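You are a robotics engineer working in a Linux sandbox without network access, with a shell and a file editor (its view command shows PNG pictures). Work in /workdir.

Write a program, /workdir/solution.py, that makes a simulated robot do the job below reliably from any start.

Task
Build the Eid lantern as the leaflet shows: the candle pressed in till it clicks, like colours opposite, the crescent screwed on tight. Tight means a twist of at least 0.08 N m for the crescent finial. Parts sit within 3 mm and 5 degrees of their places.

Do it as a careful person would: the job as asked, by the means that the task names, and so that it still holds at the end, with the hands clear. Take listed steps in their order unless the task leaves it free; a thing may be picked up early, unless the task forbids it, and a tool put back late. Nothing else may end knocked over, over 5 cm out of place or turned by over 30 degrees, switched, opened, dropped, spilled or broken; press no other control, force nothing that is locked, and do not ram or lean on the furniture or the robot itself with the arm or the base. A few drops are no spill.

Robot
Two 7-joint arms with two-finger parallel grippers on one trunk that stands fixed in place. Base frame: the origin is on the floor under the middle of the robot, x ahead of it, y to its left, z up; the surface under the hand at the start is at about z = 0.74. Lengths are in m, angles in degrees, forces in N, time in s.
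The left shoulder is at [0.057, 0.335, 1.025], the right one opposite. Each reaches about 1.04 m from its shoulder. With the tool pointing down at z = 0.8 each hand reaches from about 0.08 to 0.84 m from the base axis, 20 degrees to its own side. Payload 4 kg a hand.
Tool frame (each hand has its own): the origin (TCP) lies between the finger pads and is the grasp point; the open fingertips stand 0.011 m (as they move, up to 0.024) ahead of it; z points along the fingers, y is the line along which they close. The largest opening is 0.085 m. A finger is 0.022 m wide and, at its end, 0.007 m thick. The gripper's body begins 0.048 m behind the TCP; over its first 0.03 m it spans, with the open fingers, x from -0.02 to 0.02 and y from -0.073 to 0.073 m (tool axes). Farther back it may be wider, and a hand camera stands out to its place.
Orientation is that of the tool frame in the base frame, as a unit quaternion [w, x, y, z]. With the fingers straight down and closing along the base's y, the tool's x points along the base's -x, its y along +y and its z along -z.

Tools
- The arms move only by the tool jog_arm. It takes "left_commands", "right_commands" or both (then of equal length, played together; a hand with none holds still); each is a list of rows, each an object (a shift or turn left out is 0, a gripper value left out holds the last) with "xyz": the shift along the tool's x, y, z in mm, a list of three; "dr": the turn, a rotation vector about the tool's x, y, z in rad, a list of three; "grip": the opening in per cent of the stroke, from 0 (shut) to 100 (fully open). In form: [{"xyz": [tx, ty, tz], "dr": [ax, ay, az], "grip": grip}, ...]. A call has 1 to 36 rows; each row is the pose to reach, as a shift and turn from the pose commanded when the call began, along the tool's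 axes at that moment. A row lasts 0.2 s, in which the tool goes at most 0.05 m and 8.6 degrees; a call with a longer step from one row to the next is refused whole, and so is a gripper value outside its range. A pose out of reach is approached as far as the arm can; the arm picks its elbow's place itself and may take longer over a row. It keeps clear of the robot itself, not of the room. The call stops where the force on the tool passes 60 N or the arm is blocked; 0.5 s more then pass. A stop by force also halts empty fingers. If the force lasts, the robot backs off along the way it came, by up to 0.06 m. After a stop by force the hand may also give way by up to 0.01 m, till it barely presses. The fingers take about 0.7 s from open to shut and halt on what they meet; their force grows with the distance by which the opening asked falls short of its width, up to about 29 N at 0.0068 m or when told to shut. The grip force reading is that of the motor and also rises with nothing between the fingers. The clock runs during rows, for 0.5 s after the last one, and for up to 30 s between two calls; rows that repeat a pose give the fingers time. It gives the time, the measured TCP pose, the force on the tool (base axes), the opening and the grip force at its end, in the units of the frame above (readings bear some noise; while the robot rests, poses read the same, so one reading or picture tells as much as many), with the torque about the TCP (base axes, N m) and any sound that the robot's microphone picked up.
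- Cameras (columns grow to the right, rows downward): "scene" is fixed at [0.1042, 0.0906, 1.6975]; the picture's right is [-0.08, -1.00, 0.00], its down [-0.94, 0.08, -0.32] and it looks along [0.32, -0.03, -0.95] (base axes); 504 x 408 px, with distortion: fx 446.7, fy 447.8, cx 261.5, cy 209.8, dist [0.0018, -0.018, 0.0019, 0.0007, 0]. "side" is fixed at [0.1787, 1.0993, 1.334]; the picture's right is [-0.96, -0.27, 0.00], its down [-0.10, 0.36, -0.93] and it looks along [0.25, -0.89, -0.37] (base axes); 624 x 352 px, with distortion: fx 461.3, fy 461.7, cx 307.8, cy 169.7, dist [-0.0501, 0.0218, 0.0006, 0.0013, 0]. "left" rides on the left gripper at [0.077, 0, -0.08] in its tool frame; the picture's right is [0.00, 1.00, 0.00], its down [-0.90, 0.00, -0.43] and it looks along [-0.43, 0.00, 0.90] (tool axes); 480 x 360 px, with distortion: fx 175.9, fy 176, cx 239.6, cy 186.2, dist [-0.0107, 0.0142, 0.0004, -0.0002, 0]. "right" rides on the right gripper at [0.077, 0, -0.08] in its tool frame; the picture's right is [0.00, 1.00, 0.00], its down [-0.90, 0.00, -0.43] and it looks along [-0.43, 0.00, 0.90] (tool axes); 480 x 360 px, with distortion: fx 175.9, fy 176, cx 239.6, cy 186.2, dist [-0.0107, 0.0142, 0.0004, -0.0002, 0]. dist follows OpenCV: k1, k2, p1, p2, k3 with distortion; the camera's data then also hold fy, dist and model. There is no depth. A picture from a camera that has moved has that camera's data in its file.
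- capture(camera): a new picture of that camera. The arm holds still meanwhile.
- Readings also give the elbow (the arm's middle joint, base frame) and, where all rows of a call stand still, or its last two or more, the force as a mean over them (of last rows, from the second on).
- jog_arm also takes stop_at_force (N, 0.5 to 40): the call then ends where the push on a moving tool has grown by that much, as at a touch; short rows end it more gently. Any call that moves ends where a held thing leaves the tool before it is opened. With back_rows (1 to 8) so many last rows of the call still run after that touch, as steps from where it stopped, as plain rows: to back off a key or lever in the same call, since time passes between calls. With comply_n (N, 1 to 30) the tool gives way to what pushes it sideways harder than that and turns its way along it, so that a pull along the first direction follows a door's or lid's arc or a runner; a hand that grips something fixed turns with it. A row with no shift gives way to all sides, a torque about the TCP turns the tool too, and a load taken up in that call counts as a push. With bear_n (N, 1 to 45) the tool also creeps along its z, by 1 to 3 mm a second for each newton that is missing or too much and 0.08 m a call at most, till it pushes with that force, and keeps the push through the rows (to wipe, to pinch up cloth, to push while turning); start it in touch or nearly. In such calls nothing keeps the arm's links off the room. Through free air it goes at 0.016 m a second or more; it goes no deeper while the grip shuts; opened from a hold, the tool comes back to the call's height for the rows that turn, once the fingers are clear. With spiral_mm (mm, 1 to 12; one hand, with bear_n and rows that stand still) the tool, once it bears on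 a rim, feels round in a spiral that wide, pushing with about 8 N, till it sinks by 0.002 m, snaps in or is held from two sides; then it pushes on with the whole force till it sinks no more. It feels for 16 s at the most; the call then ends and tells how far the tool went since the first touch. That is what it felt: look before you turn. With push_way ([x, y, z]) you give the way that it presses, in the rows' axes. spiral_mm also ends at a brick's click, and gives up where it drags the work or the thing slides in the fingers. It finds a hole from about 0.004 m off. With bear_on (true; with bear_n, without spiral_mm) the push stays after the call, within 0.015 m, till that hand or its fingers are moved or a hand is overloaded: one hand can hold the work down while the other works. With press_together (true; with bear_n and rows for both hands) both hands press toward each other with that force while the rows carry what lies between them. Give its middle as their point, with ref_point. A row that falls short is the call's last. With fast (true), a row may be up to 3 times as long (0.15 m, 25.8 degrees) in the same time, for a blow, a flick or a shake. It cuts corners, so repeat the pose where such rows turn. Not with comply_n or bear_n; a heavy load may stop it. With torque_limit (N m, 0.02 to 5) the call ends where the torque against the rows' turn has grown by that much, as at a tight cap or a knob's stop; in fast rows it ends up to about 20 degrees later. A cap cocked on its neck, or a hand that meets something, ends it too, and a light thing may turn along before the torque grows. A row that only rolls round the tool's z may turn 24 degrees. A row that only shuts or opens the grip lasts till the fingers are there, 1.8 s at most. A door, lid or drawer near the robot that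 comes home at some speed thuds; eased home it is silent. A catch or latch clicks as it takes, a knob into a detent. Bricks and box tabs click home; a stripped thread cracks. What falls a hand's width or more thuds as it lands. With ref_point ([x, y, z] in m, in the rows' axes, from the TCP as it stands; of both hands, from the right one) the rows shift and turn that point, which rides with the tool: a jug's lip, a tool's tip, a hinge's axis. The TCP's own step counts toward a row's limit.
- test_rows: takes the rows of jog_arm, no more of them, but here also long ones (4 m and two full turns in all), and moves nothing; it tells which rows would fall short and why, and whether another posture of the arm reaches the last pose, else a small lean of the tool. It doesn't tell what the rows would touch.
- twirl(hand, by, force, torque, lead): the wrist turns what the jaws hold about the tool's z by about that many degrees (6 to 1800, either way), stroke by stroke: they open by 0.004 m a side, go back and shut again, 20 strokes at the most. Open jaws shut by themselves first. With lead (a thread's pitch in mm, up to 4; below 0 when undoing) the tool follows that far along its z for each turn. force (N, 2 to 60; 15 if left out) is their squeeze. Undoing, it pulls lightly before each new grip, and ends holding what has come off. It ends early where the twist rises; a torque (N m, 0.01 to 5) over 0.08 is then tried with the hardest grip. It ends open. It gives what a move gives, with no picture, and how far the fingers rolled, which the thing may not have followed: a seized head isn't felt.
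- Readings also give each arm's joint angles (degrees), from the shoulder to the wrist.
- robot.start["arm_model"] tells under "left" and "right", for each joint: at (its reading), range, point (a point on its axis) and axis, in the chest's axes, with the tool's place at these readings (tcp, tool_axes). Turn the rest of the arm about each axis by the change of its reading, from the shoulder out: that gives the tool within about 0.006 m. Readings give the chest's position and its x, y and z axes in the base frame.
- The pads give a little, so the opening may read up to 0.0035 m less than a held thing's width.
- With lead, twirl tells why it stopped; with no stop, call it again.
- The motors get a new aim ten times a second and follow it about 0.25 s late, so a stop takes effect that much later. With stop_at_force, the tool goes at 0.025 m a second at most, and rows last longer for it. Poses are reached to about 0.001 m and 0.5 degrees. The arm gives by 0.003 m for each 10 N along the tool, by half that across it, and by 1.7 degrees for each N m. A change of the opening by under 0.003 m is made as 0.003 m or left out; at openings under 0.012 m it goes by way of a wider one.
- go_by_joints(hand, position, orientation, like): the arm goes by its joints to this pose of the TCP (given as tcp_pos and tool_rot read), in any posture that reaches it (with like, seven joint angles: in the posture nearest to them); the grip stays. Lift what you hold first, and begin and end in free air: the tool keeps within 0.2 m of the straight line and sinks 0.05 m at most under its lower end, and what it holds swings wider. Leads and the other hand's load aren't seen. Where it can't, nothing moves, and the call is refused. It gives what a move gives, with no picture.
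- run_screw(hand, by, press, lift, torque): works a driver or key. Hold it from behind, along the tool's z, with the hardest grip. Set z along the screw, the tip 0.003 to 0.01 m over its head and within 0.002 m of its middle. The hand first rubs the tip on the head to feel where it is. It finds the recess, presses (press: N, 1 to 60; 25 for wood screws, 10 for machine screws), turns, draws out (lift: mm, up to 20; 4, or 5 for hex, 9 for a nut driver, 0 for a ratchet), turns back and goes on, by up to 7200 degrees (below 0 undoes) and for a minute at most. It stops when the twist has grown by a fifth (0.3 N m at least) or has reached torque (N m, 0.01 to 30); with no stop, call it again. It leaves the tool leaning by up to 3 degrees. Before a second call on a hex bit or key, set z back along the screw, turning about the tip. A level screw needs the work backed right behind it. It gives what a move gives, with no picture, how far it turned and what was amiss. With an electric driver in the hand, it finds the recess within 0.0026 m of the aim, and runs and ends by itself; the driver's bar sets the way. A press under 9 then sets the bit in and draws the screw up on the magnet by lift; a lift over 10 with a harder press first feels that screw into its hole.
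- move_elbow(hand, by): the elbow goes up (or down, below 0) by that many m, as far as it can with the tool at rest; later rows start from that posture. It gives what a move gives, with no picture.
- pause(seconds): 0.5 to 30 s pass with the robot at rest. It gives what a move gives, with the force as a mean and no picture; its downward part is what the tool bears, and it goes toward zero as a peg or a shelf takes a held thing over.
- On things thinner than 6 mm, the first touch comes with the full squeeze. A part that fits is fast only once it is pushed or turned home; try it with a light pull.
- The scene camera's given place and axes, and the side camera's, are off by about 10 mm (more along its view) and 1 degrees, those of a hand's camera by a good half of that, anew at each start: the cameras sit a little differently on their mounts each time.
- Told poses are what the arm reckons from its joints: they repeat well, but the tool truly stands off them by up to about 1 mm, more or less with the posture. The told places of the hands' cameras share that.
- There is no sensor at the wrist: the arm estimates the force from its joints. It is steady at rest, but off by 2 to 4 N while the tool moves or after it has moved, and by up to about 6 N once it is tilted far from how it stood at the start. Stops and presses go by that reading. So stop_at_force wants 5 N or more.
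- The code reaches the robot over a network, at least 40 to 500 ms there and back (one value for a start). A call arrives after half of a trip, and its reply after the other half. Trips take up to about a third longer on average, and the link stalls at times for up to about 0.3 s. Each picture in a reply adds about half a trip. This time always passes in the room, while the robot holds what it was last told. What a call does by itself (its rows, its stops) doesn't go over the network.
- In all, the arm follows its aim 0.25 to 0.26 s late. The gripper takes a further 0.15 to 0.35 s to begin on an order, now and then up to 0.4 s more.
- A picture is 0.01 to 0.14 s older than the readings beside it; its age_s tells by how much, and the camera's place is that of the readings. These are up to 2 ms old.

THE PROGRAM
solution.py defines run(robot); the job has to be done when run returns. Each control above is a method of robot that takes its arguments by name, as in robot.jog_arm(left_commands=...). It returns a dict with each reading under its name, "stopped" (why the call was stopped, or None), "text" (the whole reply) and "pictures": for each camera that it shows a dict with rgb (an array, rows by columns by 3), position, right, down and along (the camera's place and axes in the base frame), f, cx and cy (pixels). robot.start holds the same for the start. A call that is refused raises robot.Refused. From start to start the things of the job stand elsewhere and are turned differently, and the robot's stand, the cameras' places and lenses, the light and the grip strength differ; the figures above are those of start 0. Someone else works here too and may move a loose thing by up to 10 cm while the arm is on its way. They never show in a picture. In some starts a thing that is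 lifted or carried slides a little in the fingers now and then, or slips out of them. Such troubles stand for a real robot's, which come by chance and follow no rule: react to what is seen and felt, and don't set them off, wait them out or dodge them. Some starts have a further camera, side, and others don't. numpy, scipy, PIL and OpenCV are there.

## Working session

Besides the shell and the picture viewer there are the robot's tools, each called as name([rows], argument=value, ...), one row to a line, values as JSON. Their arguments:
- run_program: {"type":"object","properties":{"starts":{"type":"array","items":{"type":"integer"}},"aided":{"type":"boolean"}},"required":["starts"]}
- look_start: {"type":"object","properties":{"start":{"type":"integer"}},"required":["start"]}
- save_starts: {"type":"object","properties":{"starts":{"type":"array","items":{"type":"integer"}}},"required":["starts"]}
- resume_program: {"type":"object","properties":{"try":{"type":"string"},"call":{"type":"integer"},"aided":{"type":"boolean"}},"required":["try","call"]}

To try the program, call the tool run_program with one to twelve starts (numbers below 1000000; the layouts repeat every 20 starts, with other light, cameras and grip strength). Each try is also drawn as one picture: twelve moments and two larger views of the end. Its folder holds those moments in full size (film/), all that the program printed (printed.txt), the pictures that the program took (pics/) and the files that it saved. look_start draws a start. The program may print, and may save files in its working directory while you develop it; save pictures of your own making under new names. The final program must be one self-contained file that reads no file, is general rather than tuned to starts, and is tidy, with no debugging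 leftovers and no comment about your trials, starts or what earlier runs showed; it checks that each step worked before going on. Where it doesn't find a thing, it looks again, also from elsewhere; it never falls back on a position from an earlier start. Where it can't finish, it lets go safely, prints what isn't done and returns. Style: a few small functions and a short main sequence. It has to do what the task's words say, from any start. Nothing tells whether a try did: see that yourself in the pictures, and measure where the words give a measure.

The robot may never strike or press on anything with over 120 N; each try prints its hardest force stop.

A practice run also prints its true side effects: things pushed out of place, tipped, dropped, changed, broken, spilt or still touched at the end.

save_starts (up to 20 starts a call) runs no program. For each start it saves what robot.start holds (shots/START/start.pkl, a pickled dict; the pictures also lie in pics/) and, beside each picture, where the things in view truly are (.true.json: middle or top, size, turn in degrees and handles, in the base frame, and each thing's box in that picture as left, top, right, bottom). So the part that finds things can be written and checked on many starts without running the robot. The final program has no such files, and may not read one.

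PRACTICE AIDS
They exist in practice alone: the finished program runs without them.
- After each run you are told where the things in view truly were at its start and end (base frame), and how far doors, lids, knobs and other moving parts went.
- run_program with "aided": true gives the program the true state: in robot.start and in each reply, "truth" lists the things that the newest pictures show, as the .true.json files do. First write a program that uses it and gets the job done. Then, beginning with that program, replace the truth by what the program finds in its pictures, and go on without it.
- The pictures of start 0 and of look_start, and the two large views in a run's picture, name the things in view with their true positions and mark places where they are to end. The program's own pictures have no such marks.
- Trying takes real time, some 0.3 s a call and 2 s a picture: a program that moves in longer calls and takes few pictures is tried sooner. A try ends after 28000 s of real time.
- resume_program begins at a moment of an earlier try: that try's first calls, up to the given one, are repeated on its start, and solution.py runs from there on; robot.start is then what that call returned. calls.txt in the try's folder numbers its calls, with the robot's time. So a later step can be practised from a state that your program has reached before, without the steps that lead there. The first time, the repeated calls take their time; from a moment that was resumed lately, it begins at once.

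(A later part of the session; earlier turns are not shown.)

```bash
cd /workdir && cat src/c_vision.py src/d_hand.py
```

```text
# ---------------------------------------------------------------- finding shapes in pictures

class View:
    """A picture as maps of colour strength, with the camera's pose (corrected by its mount's error)."""

    def __init__(self, picture, mount=np.eye(4), origin=np.eye(4), screens=np.empty((0, 4, 4))):
        self.lens, self.screens = picture, screens
        self.told = np.eye(4)
        self.told[:3, :3] = Rotation.from_matrix(np.c_[picture['right'], picture['down'], picture['along']]).as_matrix()
        self.told[:3, 3] = picture['position']
        self.pose = inverse(origin) @ self.told @ mount
        r, g, b = cv2.split(cv2.GaussianBlur(np.float32(picture['rgb']), (0, 0), 0.6))
        self.maps = np.vstack([
            (g - r) / 20,                                        # GREEN
            (r - g) / 12 + 1,                                    # NOT_GREEN
            np.maximum(g - 1.4 * b, -3) / 14,                    # GOLD
            (r - b) / 30,                                        # WARM
            (np.minimum(r, b) - 0.5 * np.maximum(r, g)) / 22 - 0.8,  # WHITE
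            2.5 - (r + g + b) / 60,                              # DARK
            (r - 1.7 * g) / 15,                                  # RED
            (b - r) / 15,                                        # BLUE
            (g - b - 1.1 * np.maximum(r - g, 0)) / 10,           # STRAW
            30 - 4 * np.log(r + g + b + 30)])                    # SHADE

    def pixels(self, points):
        """Pixels of points given in the camera's frame, and whether each lies in the picture."""
        lens, (height, width) = self.lens, self.lens['rgb'].shape[:2]
        k1, k2, p1, p2, k3 = map(float, lens.get('dist', np.zeros(5)))
        depth = np.maximum(points[..., 2], 1e-3)
        x, y = np.clip(points[..., 0] / depth, -2, 2), np.clip(points[..., 1] / depth, -2, 2)
        r = x * x + y * y
        stretch = 1 + r * (k1 + r * (k2 + r * k3))
        u = lens['cx'] + lens['f'] * (x * stretch + 2 * p1 * x * y + p2 * (r + 2 * x * x))
        v = lens['cy'] + lens.get('fy', lens['f']) * (y * stretch + 2 * p2 * x * y + p1 * (r + 2 * y * y))
        return u, v, (u > 1) & (u < width - 2) & (v > 1) & (v < height - 4) & (r < 3.2)

    def colour(self, colour, points):
        """Strength of a colour at points given in the camera's frame; 0 outside the picture."""
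        u, v, inside = self.pixels(points)
        u, v = np.atleast_2d(np.float32(u), np.float32(v + colour * len(self.lens['rgb'])))
        return np.where(inside, cv2.remap(self.maps, u, v, cv2.INTER_LINEAR).reshape(inside.shape), np.nan)

    def bare(self, shape, pose):
        """The shape with those edges blanked that known things hide."""
        shape = shape.copy()
        shape[hidden(self.pose[:3, 3], apply(pose, shape[:, :3]), self.screens), 3:6] = 0
        return shape

    def outline(self, shape, poses):
        """Per pose: the edge points, a step of one pixel outward from each, and their shares of the outline."""
        poses = np.float32(inverse(self.pose) @ poses)
        point, tangent, one, other = (shape[:, k:k + 3] @ poses[..., :3, :3].swapaxes(-1, -2) for k in (0, 3, 6, 9))
        point = point + poses[..., None, :3, 3]
        across = np.cross(tangent, unit(point))
        front, back = (one * point).sum(-1) < 0, (other * point).sum(-1) < 0
        solid = (shape[:, 6:9] * shape[:, 9:12]).sum(-1) > -0.99
        share = np.linalg.norm(across, axis=-1) * ((front != back) & (front | solid))
        outward = np.sign((across * (one + other)).sum(-1, keepdims=True))
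        return point, unit(across) * outward * point[..., 2:] / self.lens['f'], share

    def match(self, shape, poses, slack=0.0):
        """Per pose: how well the picture shows the shape's outline, give or take slack, from about 0 to 1."""
        point, across, share = self.outline(shape, poses)
        reach = np.maximum(1.5, slack * self.lens['f'] / np.maximum(point[..., 2:], 0.05))
        inner, outer = (self.colour(shape[:, 12], point + way * reach * across) for way in (-1, 1))
        step = np.minimum(inner - outer, np.maximum(2 * inner, 0))
        return (np.tanh(np.nan_to_num(step)) * share).sum(-1) / (share.sum(-1) + 0.03 * len(shape))

    def edges(self, shape, pose, reach):
        """Edge points of the shape, each with the plane through the camera in which the picture shows it."""
        point, across, share = self.outline(shape, pose)
        offsets = np.arange(-reach - 1, reach + 1.1, 0.25)
        profile = self.colour(shape[:, 12:], point[:, None] + offsets[:, None] * across[:, None])
        drop, offsets = np.nan_to_num(profile[:, :-8] - profile[:, 8:]), offsets[4:-4]
        strength = drop.max(1)
        peak = np.maximum(drop - 0.7 * strength[:, None], 0) * (abs(offsets - offsets[drop.argmax(1), None]) < 1.6)
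        offset = peak @ offsets / (peak.sum(1) + 1e-9)
        plane = unit(across - offset[:, None] * point * (across ** 2).sum(1, keepdims=True) / (point ** 2).sum(1, keepdims=True))
        plane *= (np.tanh(strength) * np.sqrt(share) / (np.linalg.norm(across, axis=1) + 1e-9))[:, None]
        found = (share > 0) & (strength > 0.3) & (abs(offset) < reach - 0.4)
        return shape[found, :3], plane[found]


def misfit(edges, pose):
    """Distances in pixels between found edges and a shape at this pose in the camera's frame."""
    points, planes = edges
    return (apply(pose, points) * planes).sum(1)


def nudge(amounts):
    return frame(*amounts[:3] / 1000, *amounts[3:])


def refine(shape, views, pose, spread, reaches=(5, 3, 2, 2)):
    """Fits the pose to the pictures; spread is how far (mm, degrees) it may be off along and about its own axes."""
    spread, amounts = np.array(spread, float), np.zeros(6)
    sights = [(view, view.bare(shape, pose)) for view in views]
    for reach in reaches:
        found = [(inverse(view.pose), view.edges(seen, pose @ nudge(amounts * spread), reach)) for view, seen in sights]
        def residuals(a):
            moved = pose @ nudge(a * spread)
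            return np.concatenate([misfit(edges, camera @ moved) for camera, edges in found] + [0.4 * a])
        amounts = least_squares(residuals, amounts, loss='cauchy', f_scale=0.2 * reach, max_nfev=25).x
    pose = pose @ nudge(amounts * spread)
    return pose, np.mean([view.match(seen, pose) for view, seen in sights])


def play(pose, lift=0.0, tilt=0.0):
    """The spread of a thing at rest: free to shift and turn on its support, and by so much to rise and tilt."""
    vertical = abs(pose[2, :3]) > 0.7
    return np.r_[np.where(vertical, lift, 6), np.where(vertical, 8, tilt)[::-1]]


def best(shape, view, poses, slack, count):
    scores = [view.match(shape, poses[k:k + 500], slack) for k in range(0, len(poses), 500)]
    return poses[np.argsort(-np.concatenate(scores + [[]]))[:count]]


def search(part, view, spots):
    """The part's likeliest pose and its match, over all the ways it can rest on these spots."""
    colour, point = part.telltale
    shakes = np.array([frame(x, y, 0, yaw) for x, y, yaw in itertools.product((-0.0014, 0, 0.0014), (-0.0014, 0, 0.0014), (-5, 0, 5))])
    found = [(None, 0.0)]
    for rests in part.rests:
        points = (rests @ np.r_[point, 1])[:, None, :3]
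        bare = spots[~hidden(view.pose[:3, 3], spots + points[0] * UP, view.screens)]
        ways, places = np.nonzero(view.colour(colour, apply(inverse(view.pose), bare + points)) > 0.6) if len(bare) else ([], [])
        poses = rests[ways]
        poses[:, :3, 3] += bare[places]
        poses = best(part.shape, view, best(part.shape[::5], view, poses, 0.0025, 1500), 0.0025, 40)
        poses = np.repeat(poses, len(shakes), 0)
        shake = np.tile(shakes, (len(poses) // len(shakes), 1, 1))
        poses[:, :3, :3] = shake[:, :3, :3] @ poses[:, :3, :3]
        poses[:, :3, 3] += shake[:, :3, 3]
        found += [refine(part.shape, [view], pose, play(pose), (3, 2, 2)) for pose in best(part.shape, view, poses, 0, 1)]
    return max(found, key=lambda f: f[1])


def calibrate(views, sightings, base):
    """The error of a hand camera's mount and the base's pose that best explain several views of the base."""
    found = [(view.told, view.edges(PLINTH, seen, 2)) for view, seen in zip(views, sightings)]
    def poses(a):
        return nudge(a[:6]), base @ nudge(np.r_[a[6:10], 0, 0])
    def residuals(a):
        mount, pose = poses(a)
        prior = a * [0.1, 0.1, 0.1, 0.5, 0.5, 0.5, 0.01, 0.01, 1.0, 0.01]
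        return np.concatenate([misfit(edges, inverse(told @ mount) @ pose) for told, edges in found] + [prior])
    amounts = least_squares(residuals, np.zeros(10)).x
    fit = least_squares(residuals, amounts, loss='soft_l1', f_scale=0.5)
    return *poses(fit.x), np.median(abs(fit.fun))


# ---------------------------------------------------------------- the hands
# A hand's pose is that of its TCP with z pointing up the arm and x away from the camera.

FLIP = np.diag([-1.0, 1, -1, 1])  # between a hand's frame and its tool frame
EYE = np.array([-0.077, 0, 0.08])
ROOM = 0.018  # how much wider than a part the fingers open


def hand_boxes(opening):
    opening = np.clip(opening, 0, 0.085)
    half, tip = 500 * opening, 1000 * fingertip(opening)
    finger = np.vstack([box(22, 9, -tip, 12 - tip, y=half + 4.5), box(22, 14, 12 - tip, 36 - tip, y=half + 7),
                        box(28, 30, 36 - tip, 66 - tip, y=half + 15)])
    return np.vstack([finger, frame(yaw=180) @ finger, box(40, 146, 48, 110), box(95, 76, 75, 160, 8),
                      box(65, 36, 68, 135, -72), box(96, 96, 150, 360)])


class Hand:
    """One arm with its gripper, its camera and what it holds."""

    def __init__(self, job, side):
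        self.job, self.side, self.sign = job, side, 1 if side == 'left' else -1
        self.origin, self.mount = frame(0.48), np.eye(4)  # the bench frame as this arm reckons it; the camera's error
        self.part = self.held = self.width = self.home = None

    def other(self):
        return self.job.hands[self.side == 'left']

    def read(self, name):
        return self.job.readings[f'{self.side}_{name}']

    def pose(self):
        told = frame(*self.read('tcp_pos'))
        told[:3, :3] = Rotation.from_quat(np.roll(self.read('tool_rot'), -1)).as_matrix()
        return inverse(self.origin) @ told @ FLIP

    def numbers(self, pose):
        """Place, yaw, pitch and roll, with the yaw as the wrist can turn to it."""
        yaw, pitch, roll = Rotation.from_matrix(pose[:3, :3]).as_euler('ZYX', degrees=True)
        middle = 130 * self.sign
        return np.r_[pose[:3, 3], middle + (yaw - middle + 180) % 360 - 180, pitch, roll]

    def between(self, poses, stride=1):
        """Poses a row apart (or so many rows) on the way through these poses."""
        way = []
        for a, b in zip(map(self.numbers, poses), map(self.numbers, poses[1:])):
            rows = max(np.linalg.norm(b[:3] - a[:3]) / 0.04, abs(b[3:] - a[3:]).sum() / 7.5, 1e-6) / stride
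            way += [frame(*numbers) for numbers in np.linspace(a, b, int(np.ceil(rows)) + 1)[1:]]
        return np.array(way)

    def rows(self, poses):
        moves = FLIP @ inverse(self.pose()) @ poses @ FLIP
        return {f'{self.side}_commands': [
            {'xyz': (1000 * move[:3, 3]).tolist(), 'dr': Rotation.from_matrix(move[:3, :3]).as_rotvec().tolist()}
            for move in moves]}

    def comfort(self, pose):
        """How far the pose lies within the arm's reach and the wrist's turn, on the scale of a clearance."""
        span = np.linalg.norm(apply(self.origin @ pose, 0.31 * UP) - (0.057, 0.335 * self.sign, 1.025))
        return min((span - 0.25) / 3, (0.725 - span) / 3, (145 - abs(self.numbers(pose)[3] - 130 * self.sign)) / 2000)

    def reaches(self, poses):
        rows = self.rows(self.between([self.pose(), *poses], 7))
        return 'fall short' not in self.job.call('test_rows', **rows)['text']

    def route(self, start, end):
        """The lowest way up, across and down that keeps the hand and its load clear of everything."""
        bulk = hand_boxes(self.read('opening'))
        if self.part:
            bulk = np.vstack([bulk, self.held @ self.part.boxes])
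        others = np.vstack([self.job.things(self.part), self.job.bounds(self), CUSHION])
        for height in np.arange(0.85, 1.2, 0.02):
            way = [raised(pose, max(height - pose[2, 3], 0)) for pose in (start, end)]
            if all(gap(pose @ bulk, others) > 0.02 for pose in [way[0], *self.between(way)]):
                return [*way, end]
        raise Missed(f'the {self.side} hand has no free way')

    def go(self, *poses):
        way = self.between([self.pose(), *poses])
        for k in range(0, len(way), 36):
            stopped = self.job.call('jog_arm', **self.rows(way[k:k + 36]))['stopped']
            error = self.numbers(self.pose()) - self.numbers(way[k:k + 36][-1])
            if stopped or np.linalg.norm(error[:3]) > 0.012 or abs(error[3:]).max() > 4:
                raise Missed(f'the {self.side} arm stopped short ({stopped})')

    def feel(self, pose, force, step=0.02):
        """Moves toward the pose, so far with each row, until it meets the force."""
        return self.job.call('jog_arm', **self.rows(self.between([self.pose(), pose], step / 0.04)[:36]), stop_at_force=force)

    def travel(self, pose):
        self.job.make_way(self)
        self.go(*self.route(self.pose(), pose))

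    def park(self):
        self.go(*self.route(self.pose(), inverse(self.origin) @ frame(0.36, 0.47 * self.sign, 1.02, 60 * self.sign)))

    def open(self, width):
        self.job.call('jog_arm', **{f'{self.side}_commands': [{'grip': min(100, width / 0.00085)}]})

    def holds(self):
        return abs(self.read('opening') - self.width) < min(0.004, 0.6 * self.width)

    def above(self, target):
        return (self.pose() @ self.held)[2, 3] - target[2, 3]

    def look(self, part=None):
        """A picture in which to look for the part, with all else that is known as screens."""
        picture = self.job.call('capture', camera=self.side)['pictures'][self.side]
        fingers = self.pose() @ hand_boxes(self.read('opening') + 0.004)
        return View(picture, self.mount, self.origin, np.vstack([fingers, GROUND, self.job.things(part)]))


class Job:
    """The robot, its latest readings and the parts."""

    def __init__(self, robot):
        self.robot, self.readings = robot, dict(robot.start)
        self.hands, self.busy = [Hand(self, 'left'), Hand(self, 'right')], None
        self.base = frame(z=FLOOR)
        self.chance = np.random.default_rng(0)
        self.candle, post, pane, self.roof, self.finial = kit()
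        self.posts = [replace(post, pose=pose) for pose in POST_RACK]
        self.panes = [replace(pane, pose=pose) for pose in PANE_RACK]

    def call(self, name, **arguments):
        try:
            reply = getattr(self.robot, name)(**arguments)
        except self.robot.Refused as refusal:
            raise Missed(f'{name} was refused: {refusal}')
        self.readings.update(reply)
        return reply

    def things(self, but=None):
        parts = [self.candle, *self.posts, *self.panes, self.roof, self.finial]
        return np.vstack([part.pose @ part.boxes for part in parts if part is not but and part.pose is not None])

    def bounds(self, hand):
        """What a hand must keep clear of besides the parts: the leaflet, the table's far ends, the robot's stand, a helping hand."""
        helpers = [other.pose() @ hand_boxes(other.width) for other in self.hands if other is not hand and other.part]
        return np.vstack([KEEP_OUT, inverse(hand.origin) @ box(320, 1000, 780, 910), *helpers])

    def make_way(self, hand):
        if self.busy not in (None, hand) and not self.busy.part:
            self.busy.park()
        self.busy = hand
```

```bash
cd /workdir && cat src/e_find.py
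```

```text
# ---------------------------------------------------------------- finding the base and the parts

def facing(point, reach, yaw, pitch=0, roll=0, off=(15, 0)):
    """The hand's pose whose camera sees the point at this distance, so many degrees off its middle."""
    sight = frame(pitch=off[0], roll=-off[1])[:3, :3] @ (0.43, 0, -0.9)
    return frame(*point, yaw, pitch, roll) @ frame(*(-reach * sight - EYE))


def find_base(job):
    """Sets the bench frame roughly, from a picture taken high above."""
    base = replace(job.roof, shape=BASE, telltale=(GREEN, (0.035, 0, 0)), rests=[frame(yaw=-30) @ turns(6, 61)])
    for (x, y), hand in itertools.product([(0, 0), (-0.05, 0.1), (-0.05, -0.1)], job.hands):
        hand.travel(frame(x, y, 1.04, 20 * hand.sign))
        view = hand.look()
        view.screens = view.screens[:6]
        places = spots(-0.02, 0, 0.18, 0.25) * (1, 1, 0) + FLOOR * UP
        pose, score = search(base, view, places)
        if score > 0.3:
            pose, score = refine(BASE, [view], pose, (5, 5, 5, 2, 2, 2))
        note('base', hand.side, score, pose)
        if score > 0.6:
            origin = hand.origin @ frame(pose[0, 3], pose[1, 3], 0, np.degrees(np.arctan2(pose[1, 0], pose[0, 0])))
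            job.hands[0].origin = job.hands[1].origin = origin
            return
    raise Missed('the base is not to be seen')


def tune(hand):
    """Looks at the base from all round, to learn the camera's true mount and the bench frame; gives the views."""
    shifts = np.array([frame(x, y, FLOOR) for x, y, _ in spots(0, 0, 0.025, 0.025, 0.002)])
    views, sightings = [], []
    for reach, yaw, pitch, roll, off in [(0.30, 5, 0, 0, (15, 0)), (0.16, 5, 0, 0, (15, 0)), (0.22, 60, -15, 0, (10, 20)),
                                         (0.24, 90, 20, 0, (20, -15)), (0.17, 180, 0, 0, (15, 0)),
                                         (0.28, 180, 0, 0, (30, 0)), (0.22, 90, 0, 20, (5, 0))]:
        pose = facing(FLOOR * UP, reach, yaw * hand.sign, pitch, roll * hand.sign, off)
        if hand.comfort(pose) > 0:
            hand.travel(pose)
            view = hand.look()
            view.screens = view.screens[:6]
            seen, score = refine(BASE, [view], best(BASE, view, shifts, 0.002, 1)[0], (5, 5, 5, 2, 2, 2))
            note('cal', score)
            if score > 0.55:
                views.append(view)
                sightings.append(seen)
    if len(views) < 5:
        raise Missed(f'the {hand.side} camera does not show the base well enough')
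    hand.mount, base, residual = calibrate(views, sightings, raised(hand.origin, FLOOR))
    hand.origin = raised(base, -FLOOR)
    note('tuned', residual, hand.mount, hand.origin)
    if residual > 0.5:
        raise Missed(f'the views of the {hand.side} camera do not agree')


def sort_panes(job):
    """The panes in the rack by their colour: the two red ones, then the two blue ones."""
    hand, window = job.hands[1], np.mgrid[-0.016:0.017:0.004, 0:1, 0.04:0.081:0.004].reshape(3, -1).T
    for x, yaw in [(-0.07, -15), (0.03, -165), (-0.12, -30)]:
        hand.travel(frame(x, -0.2, 0.96, yaw))
        view = hand.look()
        redness = []
        for pane in job.panes:
            points = apply(pane.pose, window)
            points = apply(inverse(view.pose), points[~hidden(view.pose[:3, 3], points, view.screens)])
            redness.append(np.sum(view.colour(RED, points) > 1) - np.sum(view.colour(BLUE, points) > 1) if len(points) else 0)
        note('colours', np.array(redness))
        if sorted(np.sign(redness) * (np.abs(redness) > 8)) == [-1, -1, 1, 1]:
            for pane, red in zip(job.panes, np.array(redness) > 0):
                pane.name, colour = ('red pane', RED) if red else ('blue pane', BLUE)
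                pane.shape, pane.telltale = PANES[colour], (colour, (0, 0.0015, 0.05))
            return sorted(job.panes, key=lambda pane: pane.name != 'red pane')
    raise Missed('two red and two blue panes are not to be seen in the rack')


def survey(job, parts):
    """Looks over the bench for loose parts, from more places if one does not show."""
    scores = dict.fromkeys(parts, 0.4)
    lookouts = [(-0.08, 0, 20), (-0.08, -0.22, 20), (-0.08, 0.22, 20), (-0.1, 0.14, 90), (-0.1, -0.14, 90),
                (-0.04, -0.2, 180), (-0.04, 0.2, 180)]
    for k, (x, y, yaw) in enumerate(lookouts):
        wanted = [part for part in parts if scores[part] < (0.68 if k < 3 else 0.45)]
        if not wanted:
            break
        hand = job.hands[int(y < 0)] if y else job.busy
        hand.travel(frame(x + job.chance.uniform(-0.01, 0.01), y, 1.01, yaw * hand.sign))
        view = hand.look()
        for part in wanted:
            view.screens = np.vstack([view.screens[:10], GROUND, job.things(part)])
            pose, score = search(part, view, spots(-0.04, 0, 0.24, 0.45))
            note('survey', k, part.name, score, pose)
            if score > scores[part]:
                part.pose, scores[part] = pose, score


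def viewpoints(job, hand, part):
    """Pairs of poses from which the hand sees the part from two sides, the best first."""
    points, faces = apply(part.pose, part.shape[:, :3]), part.shape[:, 6:9] @ part.pose[:3, :3].T
    things, bulk = np.vstack([job.things(part), GROUND]), hand_boxes(hand.read('opening'))
    others = np.vstack([job.things(), job.bounds(hand), CUSHION])
    def merit(pose):
        eye = apply(pose, EYE)
        if hand.comfort(pose) < 0.003 or gap(pose @ bulk, others) < 0.02:
            return 0
        showing = np.maximum((faces * unit(eye - points)).sum(1), 0) * ~hidden(eye, points, things)
        return showing.mean() / np.linalg.norm(eye - points.mean(0)) ** 0.7
    pairs = [[frame(*points.mean(0), yaw * hand.sign) @ frame(0.06, side * 0.45 * (rise + 0.08), rise) for side in (-1, 1)]
             for yaw in range(15, 250, 25) for rise in (0.11, 0.16, 0.21)]
    merits = np.array([min(map(merit, pair)) for pair in pairs]) * job.chance.uniform(0.85, 1, len(pairs))
    return [pairs[k] for k in np.argsort(-merits) if merits[k] > 0]


def look_round(job, part):
    """Two views of the part, by the hand on its side if that can."""
    y = part.pose[1, 3]
    for hand in sorted(job.hands, key=lambda hand: -hand.sign * y - 0.06 * (hand is job.busy)):
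        for pair in viewpoints(job, hand, part)[:4]:
            job.make_way(hand)
            pair.sort(key=lambda pose: distance(pose, hand.pose()))
            if hand.reaches([*hand.route(hand.pose(), pair[0]), *hand.route(*pair)]):
                views = []
                for pose in pair:
                    hand.travel(pose)
                    views.append(hand.look(part))
                return views
    raise Missed(f'there is no view of the {part.name}')


def inspect(job, part):
    """Measures the part near where it was last seen; tells whether it is there."""
    views, upright = look_round(job, part), lean(part.pose) < 20
    x, y, z = (part.pose @ part.boxes)[0, :3, 3]
    if upright and max(abs(x), abs(y)) < 0.05:
        found = [refine(part.shape, views, raised(part.pose, by), (1, 1, 3, 8 if part is job.finial else 1, 0, 0)) for by in (0, 0.006)]
    elif upright and part in job.posts + job.panes:
        found = [refine(part.shape, views, part.pose, (0.7, 0.7, 0, 0.1, 0, 0))]
    else:
        guesses = [search(replace(part, rests=[rests]), view, spots(x, y, 0.03, 0.03))[0] for rests in part.rests for view in views]
        found = [refine(part.shape, views, pose, play(pose)) for pose in [part.pose, *guesses] if pose is not None]
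        pose = max(found, key=lambda f: f[1])[0]
        tilted, score = refine(part.shape, views, pose, play(pose, 4, 6))
        note('tilted', score, tilted)
        found.append((tilted, score - 0.06))
    pose, score = max(found, key=lambda f: f[1])
    note('inspect', part.name, score, pose, truth=part)
    if score > part.sure:
        part.pose = pose
    return score > part.sure


def locate(job, part):
    if part.pose is None or not inspect(job, part):
        part.pose = None
        survey(job, [part])
        if part.pose is None or not inspect(job, part):
            raise Missed(f'the {part.name} is not to be found')
```

```bash
cd /workdir && cat src/f_task.py
```

```text
# ---------------------------------------------------------------- handling the parts

def ease(job, hand, part, pose, width):
    """The room that the open hand has at a pose and behind it, counting in the arm's reach; below 0 if it has none."""
    way = np.array([backed(pose, by) for by in (0, 0.03, 0.06, 0.1)])
    room = min(hand.comfort(way[0]), hand.comfort(way[2]), 0.015)
    if room > 0:
        bulk = way[:, None] @ hand_boxes(width + ROOM)
        room = min(room, 5 * gap(bulk[0], GROUND), gap(bulk, np.vstack([job.things(part), job.bounds(hand)])))
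    return room


def plans(job, hands, part, holds, targets):
    """Hands, grips and targets with which the part can be moved, the roomiest first."""
    def effort(hand, pose):
        return 1e-4 * min(lean(pose), 25) + 1e-5 * abs(hand.numbers(pose)[3] - 130 * hand.sign) - 0.004 * hand.sign * pose[1, 3]
    found = []
    for hand in hands:
        picks = [(ease(job, hand, part, part.pose @ grip, width), effort(hand, part.pose @ grip), grip, width)
                 for grip, width in holds if lean(part.pose @ grip) < 55]
        for room, cost, grip, width in sorted(picks, key=lambda pick: pick[1] - pick[0])[:6]:
            for target in targets if room > 0 else []:
                least = min(room, ease(job, hand, part, target @ grip, width))
                if least > 0:
                    found.append((cost + effort(hand, target @ grip) - least, least, hand, grip, width, target))
    return [plan[1:] for plan in sorted(found, key=lambda plan: plan[0])]


def pick(hand, part, grip, width):
    """Grips the part, once a last look has shown that it is still there."""
    pose = part.pose @ grip
    hand.travel(backed(pose, 0.06))
    hand.open(width + ROOM)
    if hand.feel(pose, 8)['stopped']:
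        raise Missed(f'something is in the way of the {part.name}')
    if part.marks is not None:
        seen, score = refine(part.shape, [hand.look(part)], part.pose, play(part.pose) / 8)
        note('at grip', score, inverse(part.pose) @ seen)
        if score < 0.25 or distance(seen, part.pose) > 0.003:
            raise Missed(f'the {part.name} has moved')
        part.pose = seen
    hand.part, hand.held, hand.width, hand.home = part, inverse(grip), width, part.pose
    hand.held[[0, 2], 3] = (inverse(hand.pose()) @ part.pose)[[0, 2], 3]
    hand.open(0)
    note('gripped', hand.read('opening'), grip @ hand.held)
    if not hand.holds():
        raise Missed(f'the fingers missed the {part.name}')
    if hand.other().part:
        hand.home = hand.other().home
        let_go(hand.other())
        hand.other().go(hand.other().pose() @ frame(z=0.08))
        hand.other().park()


def check_hold(hand):
    """Sees whether the part is still in the fingers and how far it has slid; gives the view."""
    part, view = hand.part, hand.look(hand.part)
    if not hand.holds():
        raise Missed(f'the {part.name} has slipped out')
    if part.marks is not None:
        slides = np.array([raised(hand.pose() @ hand.held, -by) for by in np.arange(-0.004, 0.02, 0.0005)])
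        pose = best(view.bare(part.marks, slides[8]), view, slides, 0, 1)[0]
        sideways = abs(hand.held[1, :3]) > 0.7
        spread = (1.5, 1.5, 1, 1, 0, 0) if part.shape is ROOF else np.r_[0.7 * sideways, 0, 0, 0]
        pose, score = refine(part.shape, [view], pose, spread, (3, 2, 2))
        note('hold', view.match(part.marks, pose), score, inverse(hand.pose() @ hand.held) @ pose, truth=part)
        if view.match(part.marks, pose) > 0.25:
            hand.held = inverse(hand.pose()) @ pose
    part.pose = hand.pose() @ hand.held
    return view


def lower(hand, target, height, force, step=0.02):
    """Lowers the held part, without turning it, to a height over the target or until it meets the force."""
    shift = (raised(target, height) - hand.pose() @ hand.held)[:3, 3]
    reply = hand.feel(frame(*shift) @ hand.pose(), force, step)
    note('lower', height * 1000, inverse(target) @ hand.pose() @ hand.held, bool(reply['stopped']), 'snap' in reply['text'], hand.read('contact_force'), truth=hand.part)
    return reply


def sight_base(job, view):
    """Measures the base anew, or the roof once that hides it."""
    view.screens = np.vstack([view.screens[:10], GROUND, job.things(job.roof)])
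    shape, pose = (ROOF, job.roof.pose) if job.busy.part is job.finial else (PLINTH, job.base)
    seen, score = refine(shape, [view], pose, (0.5, 0.5, 0, 0.3, 0, 0), (3, 2, 2))
    note('base now', score, raised(seen @ inverse(pose) @ job.base, -FLOOR))
    if score > 0.4:
        job.base = seen @ inverse(pose) @ job.base


def enter(hand, target, depth):
    """Brings the held part past the rim over a place in the jig; gives that place as last seen."""
    job, place = hand.job, inverse(hand.job.base) @ target
    for x, y in [(0, 0), (0, 0), *CORNERS]:
        hand.travel(raised(target @ inverse(hand.held), depth + 0.025))
        view = check_hold(hand)
        if hand.part is not job.roof and np.linalg.norm(place[:2, 3]) < 0.1:
            sight_base(job, view)
        target = job.base @ place
        aim = frame(0.0012 * x, 0.0012 * y) @ target
        if not lower(hand, aim, depth + 0.004, 6)['stopped']:
            lower(hand, aim, depth - 0.005, 6, 0.001)
        if hand.above(target) < depth - 0.002:
            return target
        note('RIM')
    raise Missed(f'the {hand.part.name} does not go in')


def insert(hand, target):
    """Presses the held part into its seat."""
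    part = hand.part
    target, slack = enter(hand, target, part.depth), 0.003 if part.marks is not None else 0.025
    for force in (part.push, part.push + 5, part.push + 10):
        if hand.above(target) > 0.02:
            lower(hand, target, 0.01, force)
        reply = lower(hand, target, -0.001 * force, force, 0.002)
        if hand.above(target) > slack:
            check_hold(hand)
        if hand.holds() and hand.above(target) < slack and (part is not hand.job.candle or 'snap' in reply['text']):
            return
        note('PUSH AGAIN')
    if not hand.holds() or hand.above(target) > slack:
        let_go(hand)
        raise Stuck(f'the {part.name} does not go home')


def set_down(hand, target):
    lower(hand, enter(hand, target, 0.016), -0.005, 6, 0.002)


def let_go(hand):
    if hand.holds():
        hand.part.pose = hand.pose() @ hand.held
    hand.open(hand.width + ROOM)
    hand.part = None


def put_back(hand):
    """Frees the hand after a mishap: what it still holds goes back to where it came from, or else straight down."""
    if hand.holds():
        try:
            set_down(hand, hand.home)
        except Missed:
            hand.feel(raised(hand.pose(), -0.25), 6)
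    let_go(hand)


def take(job, hands, part, holds, targets):
    """Picks the part up in a way that can bring it to one of the targets; gives the hand and that target."""
    for room, hand, grip, width, target in plans(job, hands, part, holds, targets)[:12]:
        job.make_way(hand)
        start, end = part.pose @ grip, target @ grip
        clear = max(start[2, 3] + 0.06, end[2, 3] + part.depth + 0.025)
        way = [*hand.route(hand.pose(), backed(start, 0.06)), start]
        if not hand.other().part:
            way += [raised(start, clear - start[2, 3]), raised(end, clear - end[2, 3]), end]
        ok = hand.reaches(way)
        note('plan', part.name, hand.side, room * 1000, hand.numbers(start), hand.numbers(end), ok)
        if ok:
            pick(hand, part, grip, width)
            return hand, target
    return None, None


def free_ground(job, part):
    """The places on the board that have most room round them."""
    others = np.vstack([job.things(part), GROUND[2:]])
    places = [frame(*spot) for spot in spots(-0.12, 0, 0.03, 0.2, 0.04)]
    return sorted(places, key=lambda place: -min(gap(place @ part.boxes, others), 0.09) + 0.05 * abs(place[1, 3]))[:4]


def stand_up(job, part):
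    """Stands the lying finial on free ground; tells whether it could be gripped for that."""
    hand, target = take(job, job.hands, part, part.righting, [place @ turn for place in free_ground(job, part) for turn in turns(30)])
    if hand:
        set_down(hand, target)
        let_go(hand)
    return hand is not None


def hold_out(job, part):
    """Picks up a fallen post or pane and holds its top out to the other hand; gives that hand."""
    for hand in sorted(job.hands, key=lambda hand: -hand.sign * part.pose[1, 3]):
        meeting = inverse(hand.origin) @ frame(0.38, 0.04 * hand.sign, 0.95, 90 - 90 * hand.sign, roll=45)
        if take(job, [hand], part, part.righting, [meeting])[0]:
            hand.travel(meeting @ inverse(hand.held))
            view, pose = check_hold(hand), hand.pose() @ hand.held
            seen, score = refine(part.shape, [view], pose, (0.3, 2, 3, 0, 0, 2))
            note('held out', score, inverse(pose) @ seen, truth=part)
            part.pose = seen if score > part.sure else pose
            return hand.other()


def lay_out(job, part):
    """Lays a part that is hemmed in on free ground, turned so that it can be righted from there."""
    lying = part.rests[0][0]
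    targets = [place @ turn @ lying for place in free_ground(job, part) for turn in turns(30)]
    targets = [target for target in targets if any(lean(target @ grip) < 55 and ease(job, hand, part, target @ grip, width) > 0.01
                                                   for hand in job.hands for grip, width in part.righting)]
    hand, target = take(job, job.hands, part, part.shifting, targets)
    if not hand:
        raise Missed(f'there is no way to grip the {part.name}')
    set_down(hand, target)
    let_go(hand)


def screw(hand):
    """Turns the finial on its stud until the twist rises, and rises again at once on a new grip."""
    start, wrist, rolled, tight = hand.pose(), hand.read('joint angles')[6], 0, 0
    for _ in range(9):
        reply = hand.job.call('twirl', hand=hand.side, by=720, force=15, torque=0.15, lead=1.0)
        note('twirl', reply['stopped'], reply.get('fingers rolled'), hand.pose(), truth=hand.job.finial)
        turned = abs(reply.get('fingers rolled', 0))
        rolled += turned
        tight = tight + 1 if 'twist' in (reply['stopped'] or '') and (turned < 40 or not tight) else 0
        back = hand.sign * (hand.read('joint angles')[6] - wrist)
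        hand.job.call('jog_arm', **hand.rows([hand.pose() @ frame(yaw=yaw) for yaw in np.linspace(0, back, 16)]))
        hand.go(raised(start, -min(rolled / 360000, 0.006)))
        if tight == 2:
            return
    raise Missed('the finial does not come tight')


def try_to_fit(job, part, seat):
    """One attempt to bring the part from where it is to its seat; tells whether it is known to be there."""
    locate(job, part)
    if distance(part.pose, job.base @ seat) < 0.0028:
        return True
    targets = job.base @ raised(seat, 0.006 * (part is job.finial)) @ part.alike
    hand, target = take(job, job.hands, part, part.grips, targets)
    if not hand and part in job.posts + job.panes and (taker := hold_out(job, part)):
        hand, target = take(job, [taker], part, part.grips, targets)
        if not hand:
            raise Missed(f'the {taker.side} hand cannot take the {part.name} over')
    if not hand:
        if part is not job.finial or not stand_up(job, part):
            lay_out(job, part)
        return False
    insert(hand, target)
    if part is job.finial:
        screw(hand)
    let_go(hand)
    part.pose = job.base @ seat @ max(part.alike, key=lambda turn: (job.base @ seat @ turn)[:3, 0] @ part.pose[:3, 0])
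    return part not in (*job.panes, job.finial)


def fit(job, part, seat):
    for _ in range(10):
        try:
            if try_to_fit(job, part, seat):
                return
        except Missed as miss:
            note('MISS', miss)
            for hand in sorted(job.hands, key=lambda hand: hand is not job.busy):
                if hand.part:
                    put_back(hand)
    raise Missed(f'the {part.name} could not be fitted')


def build(job):
    for hand in job.hands:
        hand.park()
    find_base(job)
    for hand in job.hands:
        tune(hand)
    panes = sort_panes(job)
    survey(job, [job.roof, job.candle, job.finial])
    fit(job, job.candle, frame())
    for post, (i, j) in zip(job.posts, CORNERS):
        fit(job, post, frame(0.041 * i, 0.041 * j))
    for pane, yaw in zip(panes, (-90, 90, 0, 180)):
        fit(job, pane, frame(yaw=yaw) @ frame(y=0.041))
    fit(job, job.roof, frame(z=EAVES - FLOOR))
    fit(job, job.finial, frame(z=EAVES - FLOOR + 0.056))


def run(robot):
    job = Job(robot)
    try:
        build(job)
        print('The lantern is built.')
    except Stuck as miss:
        print(f'The lantern is not finished: {miss}.')
    if job.busy:
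        job.busy.park()
```

```bash
cd /workdir && cat dev/mk.py dev/sub.py dev/dbg.py dev/x_drop.py dev/vv.py dev/vl.py; ls runs | tail -30
```

```text
import sys,re,glob
s=''.join(open(f).read() for f in sorted(glob.glob('/workdir/src/[a-z]_*.py')))
if 'final' in sys.argv:
    s=re.sub(r'^ *note\(.*\n','',s,flags=re.M)
else: s+=open('/workdir/dev/dbg.py').read()
for extra in sys.argv[1:]:
    if extra.endswith('.py'): s+=open(extra).read()
open('/workdir/solution.py','w').write(s); compile(s,'s','exec'); print(len(s.split('\n')),'lines')
def sub(f,*pairs):
    f='/workdir/src/'+f; s=open(f).read()
    for old,new in pairs:
        assert s.count(old)==1,(s.count(old),old)
        s=s.replace(old,new)
    open(f,'w').write(s)
def func(f,name,new):
    import re
    f='/workdir/src/'+f; s=open(f).read()
    m=re.search(r'^def %s\(.*?(?=^def |^class |^# ---|\Z)'%name,s,flags=re.S|re.M); assert m,name
    s=s[:m.start()]+(new.strip('\n')+'\n\n\n' if new else '')+s[m.end():]
    open(f,'w').write(s)


# ---- development only
import pickle as _pickle, time as _time
_LOG=open('log.txt','w'); _JOB=[None]; _N=[0]; _T0=_time.time()
def _six(T): return np.r_[T[:3,3]*1000,Rotation.from_matrix(T[:3,:3]).as_euler('ZYX',degrees=True)]
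def _fmt(x):
    if isinstance(x,list): x=np.array(x,float)
    if isinstance(x,np.ndarray):
        if x.shape==(4,4): x=_six(x)
        return '['+' '.join(('%.1f'%v if abs(v)>=1 or x.shape!=(6,) or True else '') for v in x.ravel())+']'
    if isinstance(x,(float,np.floating)): return '%.3g'%x
    return str(x)[:300].replace('the force on the tool changed by as much as was asked; the commanded pose now lies on the row\'s line, as far along as the tool got','force')
def note(*a,truth=None):
    job=_JOB[0]; extra=''
    if truth is not None and job.readings.get('truth'):
        ts=[t for t in job.readings['truth'] if truth.name.split()[-1] in t['name']]
        if ts and truth.pose is not None:
            h=job.busy; ref=h.origin@(h.pose()@h.held if h.part is truth else truth.pose)
            t=min(ts,key=lambda t:np.linalg.norm(np.array(t['centre'])-ref[:3,3]-[0,0,0.03]))
            b0=_B0[0]; extra=' TRUE %s y%s t%s'%(_fmt((np.array(t['centre'])-[b0[0],b0[1],0])*1000),t['yaw'],t['tilt'])
    print('%4.0f #%d'%(job.readings['time'],_N[0]),*map(_fmt,a),extra,file=_LOG,flush=True)
_B0=[[0,0]]
_init=Job.__init__
def _new(self,robot):
    _init(self,robot); _JOB[0]=self
    for t in robot.start.get('truth',[]):
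        if 'base' in t['name']: _B0[0]=t['centre']
Job.__init__=_new
_look=Hand.look
def _newlook(self,part=None):
    v=_look(self,part); _N[0]+=1
    _pickle.dump(dict(pic=v.lens,mount=self.mount,origin=self.origin,screens=v.screens,side=self.side,pose=self.pose(),part=part and part.name,part_pose=part and part.pose,held=self.held if self.part else None,opening=self.read('opening'),truth=self.job.readings.get('truth')),open('v%03d.pkl'%_N[0],'wb'))
    return v
Hand.look=_newlook

# ---- development only: lets parts go in mid-air to practise picking them up again
_enter=enter; _dropped=set()
DROP=dict(names=('post','pane'),stop='roof',p=1.0,far=0.3)
_rng=[None]
def enter(hand,target,depth):
    part=hand.part; job=hand.job
    if _rng[0] is None: _rng[0]=np.random.default_rng(int(abs(job.robot.start['pictures']['scene']['rgb'].astype(int).sum()))%100000+SEED)
    rng=_rng[0]
    if part not in _dropped and part.name.split()[-1] in DROP['names']:
        _dropped.add(part)
        if rng.random()<DROP['p']:
            way=hand.route(hand.pose(),raised(target@inverse(hand.held),depth+0.025))
            pts=hand.between([way[0],way[1]]); k=int(rng.integers(0,3)) if rng.random()<DROP['far'] else -1
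            to=way[0] if k<0 else pts[min(k,len(pts)-1)]
            hand.go(way[0],frame(*rng.normal(0,0.003,2))@to); hand.open(hand.width+0.01); hand.open(0)
            note('DROPPED',part.name,hand.pose())
            raise Missed('dropped for practice')
    return _enter(hand,target,depth)
_fit=fit
def fit(job,part,seat):
    if part.name==DROP['stop']: raise Stuck('end of practice')
    if part.name=='candle' and 'candle' not in DROP['names'] and DROP['stop']=='roof' and 0: return
    _fit(job,part,seat); note('FITTED',part.name)
SEED=0
exec(open('/workdir/dev/vl.py').read())
def vload(run,n):
    d=load(glob.glob(f'/workdir/runs/{run}*/v{n:03d}.pkl')[0]); return d,View(d['pic'],d['mount'],d['origin'],d['screens'])
SH={'candle':CANDLE,'post':POST,'red pane':PANES[RED],'blue pane':PANES[BLUE],'pane':PANES[RED],'roof':ROOF,'finial':FINIAL}
if __name__=='__main__' and len(sys.argv)>2 and 'vv.py' in sys.argv[0]:
    ims=[]
    for n in sys.argv[2:]:
        d,v=vload(sys.argv[1],int(n.rstrip('fn')))
        if d['part'] and not n.endswith('f'):
            P=d['pose']@d['held'] if d['held'] is not None else d['part_pose']
            ims.append(overlay(v,v.bare(SH[d['part']],P),P,360,n,pad=14,dots=not n.endswith('n')))
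        else:
            im=np.ascontiguousarray(d['pic']['rgb'][::-1,::-1,::-1]); cv2.putText(im,n,(3,12),0,0.42,(0,255,255),1); ims.append(im)
    w=max(i.shape[1] for i in ims); sheet([cv2.copyMakeBorder(i,0,0,0,w-i.shape[1],0) for i in ims],min(len(ims),1900//w),'/workdir/v/m.png')
import glob,pickle,sys,time
exec(''.join(open(f'/workdir/src/{n}.py').read() for n in ('a_head','b_shapes','c_vision')))
np.set_printoptions(suppress=True,precision=2,linewidth=200)
def load(f): return pickle.load(open(f,'rb'))
def truth(d,name,p=None):
    t=[t for t in d['last']['truth'] if name in t['name']]
    if p is not None and t: t=[min(t,key=lambda t:np.linalg.norm(np.array(t['centre'])-p))]
    return t[0] if t else None
def tcp(d,side=None):
    side=side or d['cam']; T=np.eye(4); T[:3,3]=d['last'][side+'_tcp_pos']; T[:3,:3]=Rotation.from_quat(d['last'][side+'_tool_rot'],scalar_first=True).as_matrix(); return T
def six(T): return np.r_[T[:3,3]*1000,Rotation.from_matrix(T[:3,:3]).as_euler('ZYX',degrees=True)]
def overlay(view,shape,pose,size=330,text='',pad=6,dots=True):
    p,a,act=view.outline(shape,pose); u,v,ins=view.pixels(p)
    cu,cv_=(u.min()+u.max())/2,(v.min()+v.max())/2; h=max(np.ptp(u),np.ptp(v))/2+pad; s=size/2/h
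    M=np.array([[-s,0,size/2+s*cu],[0,-s,size/2+s*cv_]])
    im=cv2.warpAffine(np.ascontiguousarray(view.lens['rgb'][:,:,::-1]),M,(size,size),flags=cv2.INTER_CUBIC)
    if dots:
        for x,y in zip(u[act>0],v[act>0]): cv2.circle(im,(int(round(size/2+s*(cu-x))),int(round(size/2+s*(cv_-y)))),1,(255,0,255),-1)
    cv2.putText(im,text,(3,12),0,0.42,(0,255,255),1); return im
def sheet(ims,cols,out):
    ims=list(ims)
    while len(ims)%cols: ims.append(np.zeros_like(ims[0]))
    cv2.imwrite(out,np.vstack([np.hstack(ims[i:i+cols]) for i in range(0,len(ims),cols)]))
def local(shape,view,pose,span,step,reach=3):
    g=np.arange(-span,span+1e-6,step); P=np.repeat(pose[None],len(g)**2,0)
    P[:,:2,3]+=np.array(list(itertools.product(g,g))); return P[view.match(shape,P,0.002).argmax()]
009_start0
010_start0
011_start1
011_start2
011_start3
012_start4
012_start5
012_start6
012_start7
012_start8
012_start9
013_start2
014_start0
015_start0
016_start1
016_start2
016_start5
016_start7
017_start1
018_start1
019_start1
019_start2
019_start3
019_start4
019_start6
019_start7
019_start8
019_start9
020_start0
020_start1
```

```bash
cd /workdir && python3 dev/mk.py && cp -r src src_020
```

```text
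1002 lines
```

run_program(starts=[10,11,12,13,14], aided=true)

```text
start 10: the program ran to its end; ended at 13 s after 4 calls; force stops 0; side effects: none; picture: runs/021_start10/film.png
truly, at the start (base frame, m): corner post middle [0.422, 0.377, 0.812], turned -90.0 degrees; corner post middle [0.422, 0.312, 0.812], turned -90.0 degrees; corner post middle [0.492, 0.377, 0.812], turned -90.0 degrees; corner post middle [0.492, 0.312, 0.812], turned -90.0 degrees; red window pane middle [0.422, -0.063, 0.797], turned -90.0 degrees; blue window pane middle [0.422, -0.163, 0.797], turned -90.0 degrees; red window pane middle [0.492, -0.163, 0.797], turned -90.0 degrees; blue window pane middle [0.492, -0.063, 0.797], turned -90.0 degrees; lantern roof middle [0.285, 0.171, 0.778], turned -89.0 degrees; battery candle middle [0.269, -0.01, 0.764], turned -59.0 degrees; crescent finial middle [0.279, -0.095, 0.759], turned 47.0 degrees; leaflet middle [0.691, 0.002, 0.873], turned -83.0 degrees; lantern base middle [0.417, 0.107, 0.759], turned -90.0 degrees; lantern jig middle [0.377, 0.107, 0.751], turned -90.0 degrees
truly, at the end (base frame, m): corner post middle [0.422, 0.377, 0.812], turned -90.0 degrees; corner post middle [0.422, 0.312, 0.812], turned -90.0 degrees; corner post middle [0.492, 0.377, 0.812], turned -90.0 degrees; corner post middle [0.492, 0.312, 0.812], turned -90.0 degrees; red window pane middle [0.422, -0.063, 0.797], turned -90.0 degrees; blue window pane middle [0.422, -0.163, 0.797], turned -90.0 degrees; red window pane middle [0.492, -0.163, 0.797], turned -90.0 degrees; blue window pane middle [0.492, -0.063, 0.797], turned -90.0 degrees; lantern roof middle [0.285, 0.171, 0.778], turned -89.0 degrees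; battery candle middle [0.269, -0.01, 0.764], turned -59.0 degrees; crescent finial middle [0.279, -0.095, 0.759], turned 47.0 degrees
The lantern is not finished: the left arm stopped short (None).

start 11: the program ran to its end; ended at 721 s after 300 calls; force stops 0; side effects: none; picture: runs/021_start11/film.png
truly, at the start (base frame, m): corner post middle [0.472, 0.277, 0.812], turned -90.0 degrees; corner post middle [0.472, 0.212, 0.812], turned -90.0 degrees; corner post middle [0.542, 0.277, 0.812], turned -90.0 degrees; corner post middle [0.542, 0.212, 0.812], turned -90.0 degrees; red window pane middle [0.472, -0.163, 0.797], turned -90.0 degrees; blue window pane middle [0.472, -0.263, 0.797], turned -90.0 degrees; red window pane middle [0.542, -0.263, 0.797], turned -90.0 degrees; blue window pane middle [0.542, -0.163, 0.797], turned -90.0 degrees; lantern roof middle [0.321, 0.053, 0.778], turned -65.0 degrees; battery candle middle [0.261, -0.199, 0.762], turned -3.0 degrees; crescent finial middle [0.389, -0.128, 0.759], turned -43.0 degrees; lantern base middle [0.467, 0.007, 0.759], turned -90.0 degrees; lantern jig middle [0.427, 0.007, 0.751], turned -90.0 degrees; leaflet middle [0.755, 0.106, 0.873], turned -101.0 degrees
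truly, at the end (base frame, m): corner post middle [0.508, 0.047, 0.816], turned -90.0 degrees; corner post middle [0.507, -0.034, 0.816], turned -90.0 degrees; corner post middle [0.426, 0.048, 0.816], turned -91.0 degrees; corner post middle [0.425, -0.034, 0.816], turned -90.0 degrees; red window pane middle [0.508, 0.007, 0.817], turned -90.0 degrees; blue window pane middle [0.466, -0.034, 0.817], turned 180.0 degrees; red window pane middle [0.425, 0.007, 0.817], turned -91.0 degrees; blue window pane middle [0.467, 0.048, 0.817], turned 179.0 degrees; lantern roof middle [0.466, 0.007, 0.902], turned -90.0 degrees; battery candle middle [0.466, 0.007, 0.785], turned -68.0 degrees; crescent finial middle [0.466, 0.007, 0.945], turned -62.0 degrees
The lantern is built.

start 12: the program ran to its end; ended at 11 s after 4 calls; force stops 0; side effects: none; picture: runs/021_start12/film.png
truly, at the start (base frame, m): corner post middle [0.422, 0.277, 0.812], turned -90.0 degrees; corner post middle [0.422, 0.212, 0.812], turned -90.0 degrees; corner post middle [0.492, 0.277, 0.812], turned -90.0 degrees; corner post middle [0.492, 0.212, 0.812], turned -90.0 degrees; red window pane middle [0.422, -0.163, 0.797], turned -90.0 degrees; blue window pane middle [0.422, -0.263, 0.797], turned -90.0 degrees; red window pane middle [0.492, -0.263, 0.797], turned -90.0 degrees; blue window pane middle [0.492, -0.163, 0.797], turned -90.0 degrees; lantern roof middle [0.265, 0.242, 0.778], turned -103.0 degrees; battery candle middle [0.383, -0.134, 0.764], turned 78.0 degrees; crescent finial middle [0.299, -0.028, 0.759], turned -35.0 degrees; leaflet middle [0.717, 0.141, 0.873], turned -83.0 degrees; lantern base middle [0.417, 0.007, 0.759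], turned -90.0 degrees; lantern jig middle [0.377, 0.007, 0.751], turned -90.0 degrees
truly, at the end (base frame, m): corner post middle [0.422, 0.277, 0.812], turned -90.0 degrees; corner post middle [0.422, 0.212, 0.812], turned -90.0 degrees; corner post middle [0.492, 0.277, 0.812], turned -90.0 degrees; corner post middle [0.492, 0.212, 0.812], turned -90.0 degrees; red window pane middle [0.422, -0.163, 0.797], turned -90.0 degrees; blue window pane middle [0.422, -0.263, 0.797], turned -90.0 degrees; red window pane middle [0.492, -0.263, 0.797], turned -90.0 degrees; blue window pane middle [0.492, -0.163, 0.797], turned -90.0 degrees; lantern roof middle [0.265, 0.242, 0.778], turned -103.0 degrees; battery candle middle [0.383, -0.134, 0.764], turned 78.0 degrees; crescent finial middle [0.299, -0.028, 0.759], turned -35.0 degrees
The lantern is not finished: the left arm stopped short (None).

start 13: the program ran to its end; ended at 1123 s after 536 calls; force stops 0; side effects: none; picture: runs/021_start13/film.png
truly, at the start (base frame, m): corner post middle [0.472, 0.227, 0.812], turned -90.0 degrees; corner post middle [0.472, 0.162, 0.812], turned -90.0 degrees; corner post middle [0.542, 0.227, 0.812], turned -90.0 degrees; corner post middle [0.542, 0.162, 0.812], turned -90.0 degrees; red window pane middle [0.472, -0.213, 0.797], turned -90.0 degrees; blue window pane middle [0.472, -0.313, 0.797], turned -90.0 degrees; red window pane middle [0.542, -0.313, 0.797], turned -90.0 degrees; blue window pane middle [0.542, -0.213, 0.797], turned -90.0 degrees; lantern roof middle [0.319, 0.236, 0.778], turned -123.0 degrees; battery candle middle [0.391, -0.336, 0.764], turned 153.0 degrees; crescent finial middle [0.36, 0.009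, 0.759], turned -64.0 degrees; lantern base middle [0.467, -0.043, 0.759], turned -90.0 degrees; lantern jig middle [0.427, -0.043, 0.751], turned -90.0 degrees; leaflet middle [0.749, -0.087, 0.873], turned -90.0 degrees
truly, at the end (base frame, m): corner post middle [0.508, -0.002, 0.816], turned -91.0 degrees; corner post middle [0.506, -0.085, 0.816], turned -90.0 degrees; corner post middle [0.426, -0.001, 0.816], turned -91.0 degrees; corner post middle [0.424, -0.083, 0.816], turned -90.0 degrees; red window pane middle [0.507, -0.043, 0.817], turned -91.0 degrees; blue window pane middle [0.466, -0.084, 0.817], turned 179.0 degrees; red window pane middle [0.425, -0.042, 0.817], turned -91.0 degrees; blue window pane middle [0.467, -0.002, 0.817], turned 179.0 degrees; lantern roof middle [0.466, -0.043, 0.902], turned -91.0 degrees; battery candle middle [0.466, -0.043, 0.785], turned -124.0 degrees; crescent finial middle [0.466, -0.043, 0.945], turned -57.0 degrees
The lantern is built.

start 14: the program ran to its end; ended at 701 s after 311 calls; force stops 0; side effects: none; picture: runs/021_start14/film.png
truly, at the start (base frame, m): corner post middle [0.522, 0.277, 0.812], turned -90.0 degrees; corner post middle [0.522, 0.212, 0.812], turned -90.0 degrees; corner post middle [0.592, 0.277, 0.812], turned -90.0 degrees; corner post middle [0.592, 0.212, 0.812], turned -90.0 degrees; red window pane middle [0.522, -0.163, 0.797], turned -90.0 degrees; blue window pane middle [0.522, -0.263, 0.797], turned -90.0 degrees; red window pane middle [0.592, -0.263, 0.797], turned -90.0 degrees; blue window pane middle [0.592, -0.163, 0.797], turned -90.0 degrees; lantern roof middle [0.373, 0.051, 0.778], turned 75.0 degrees; battery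 candle middle [0.427, -0.086, 0.764], turned 73.0 degrees; crescent finial middle [0.467, -0.273, 0.759], turned 158.0 degrees; lantern base middle [0.517, 0.007, 0.759], turned -90.0 degrees; lantern jig middle [0.477, 0.007, 0.751], turned -90.0 degrees; leaflet middle [0.791, 0.059, 0.873], turned -98.0 degrees
truly, at the end (base frame, m): corner post middle [0.559, 0.047, 0.816], turned -90.0 degrees; corner post middle [0.558, -0.035, 0.816], turned -90.0 degrees; corner post middle [0.477, 0.049, 0.816], turned -91.0 degrees; corner post middle [0.476, -0.034, 0.816], turned -90.0 degrees; red window pane middle [0.558, 0.006, 0.817], turned -91.0 degrees; blue window pane middle [0.516, -0.034, 0.817], turned 179.0 degrees; red window pane middle [0.476, 0.008, 0.817], turned -91.0 degrees; blue window pane middle [0.518, 0.048, 0.817], turned 179.0 degrees; lantern roof middle [0.517, 0.006, 0.903], turned 89.0 degrees; battery candle middle [0.517, 0.007, 0.785], turned 79.0 degrees; crescent finial middle [0.517, 0.006, 0.945], turned -120.0 degrees
The lantern is built.
```

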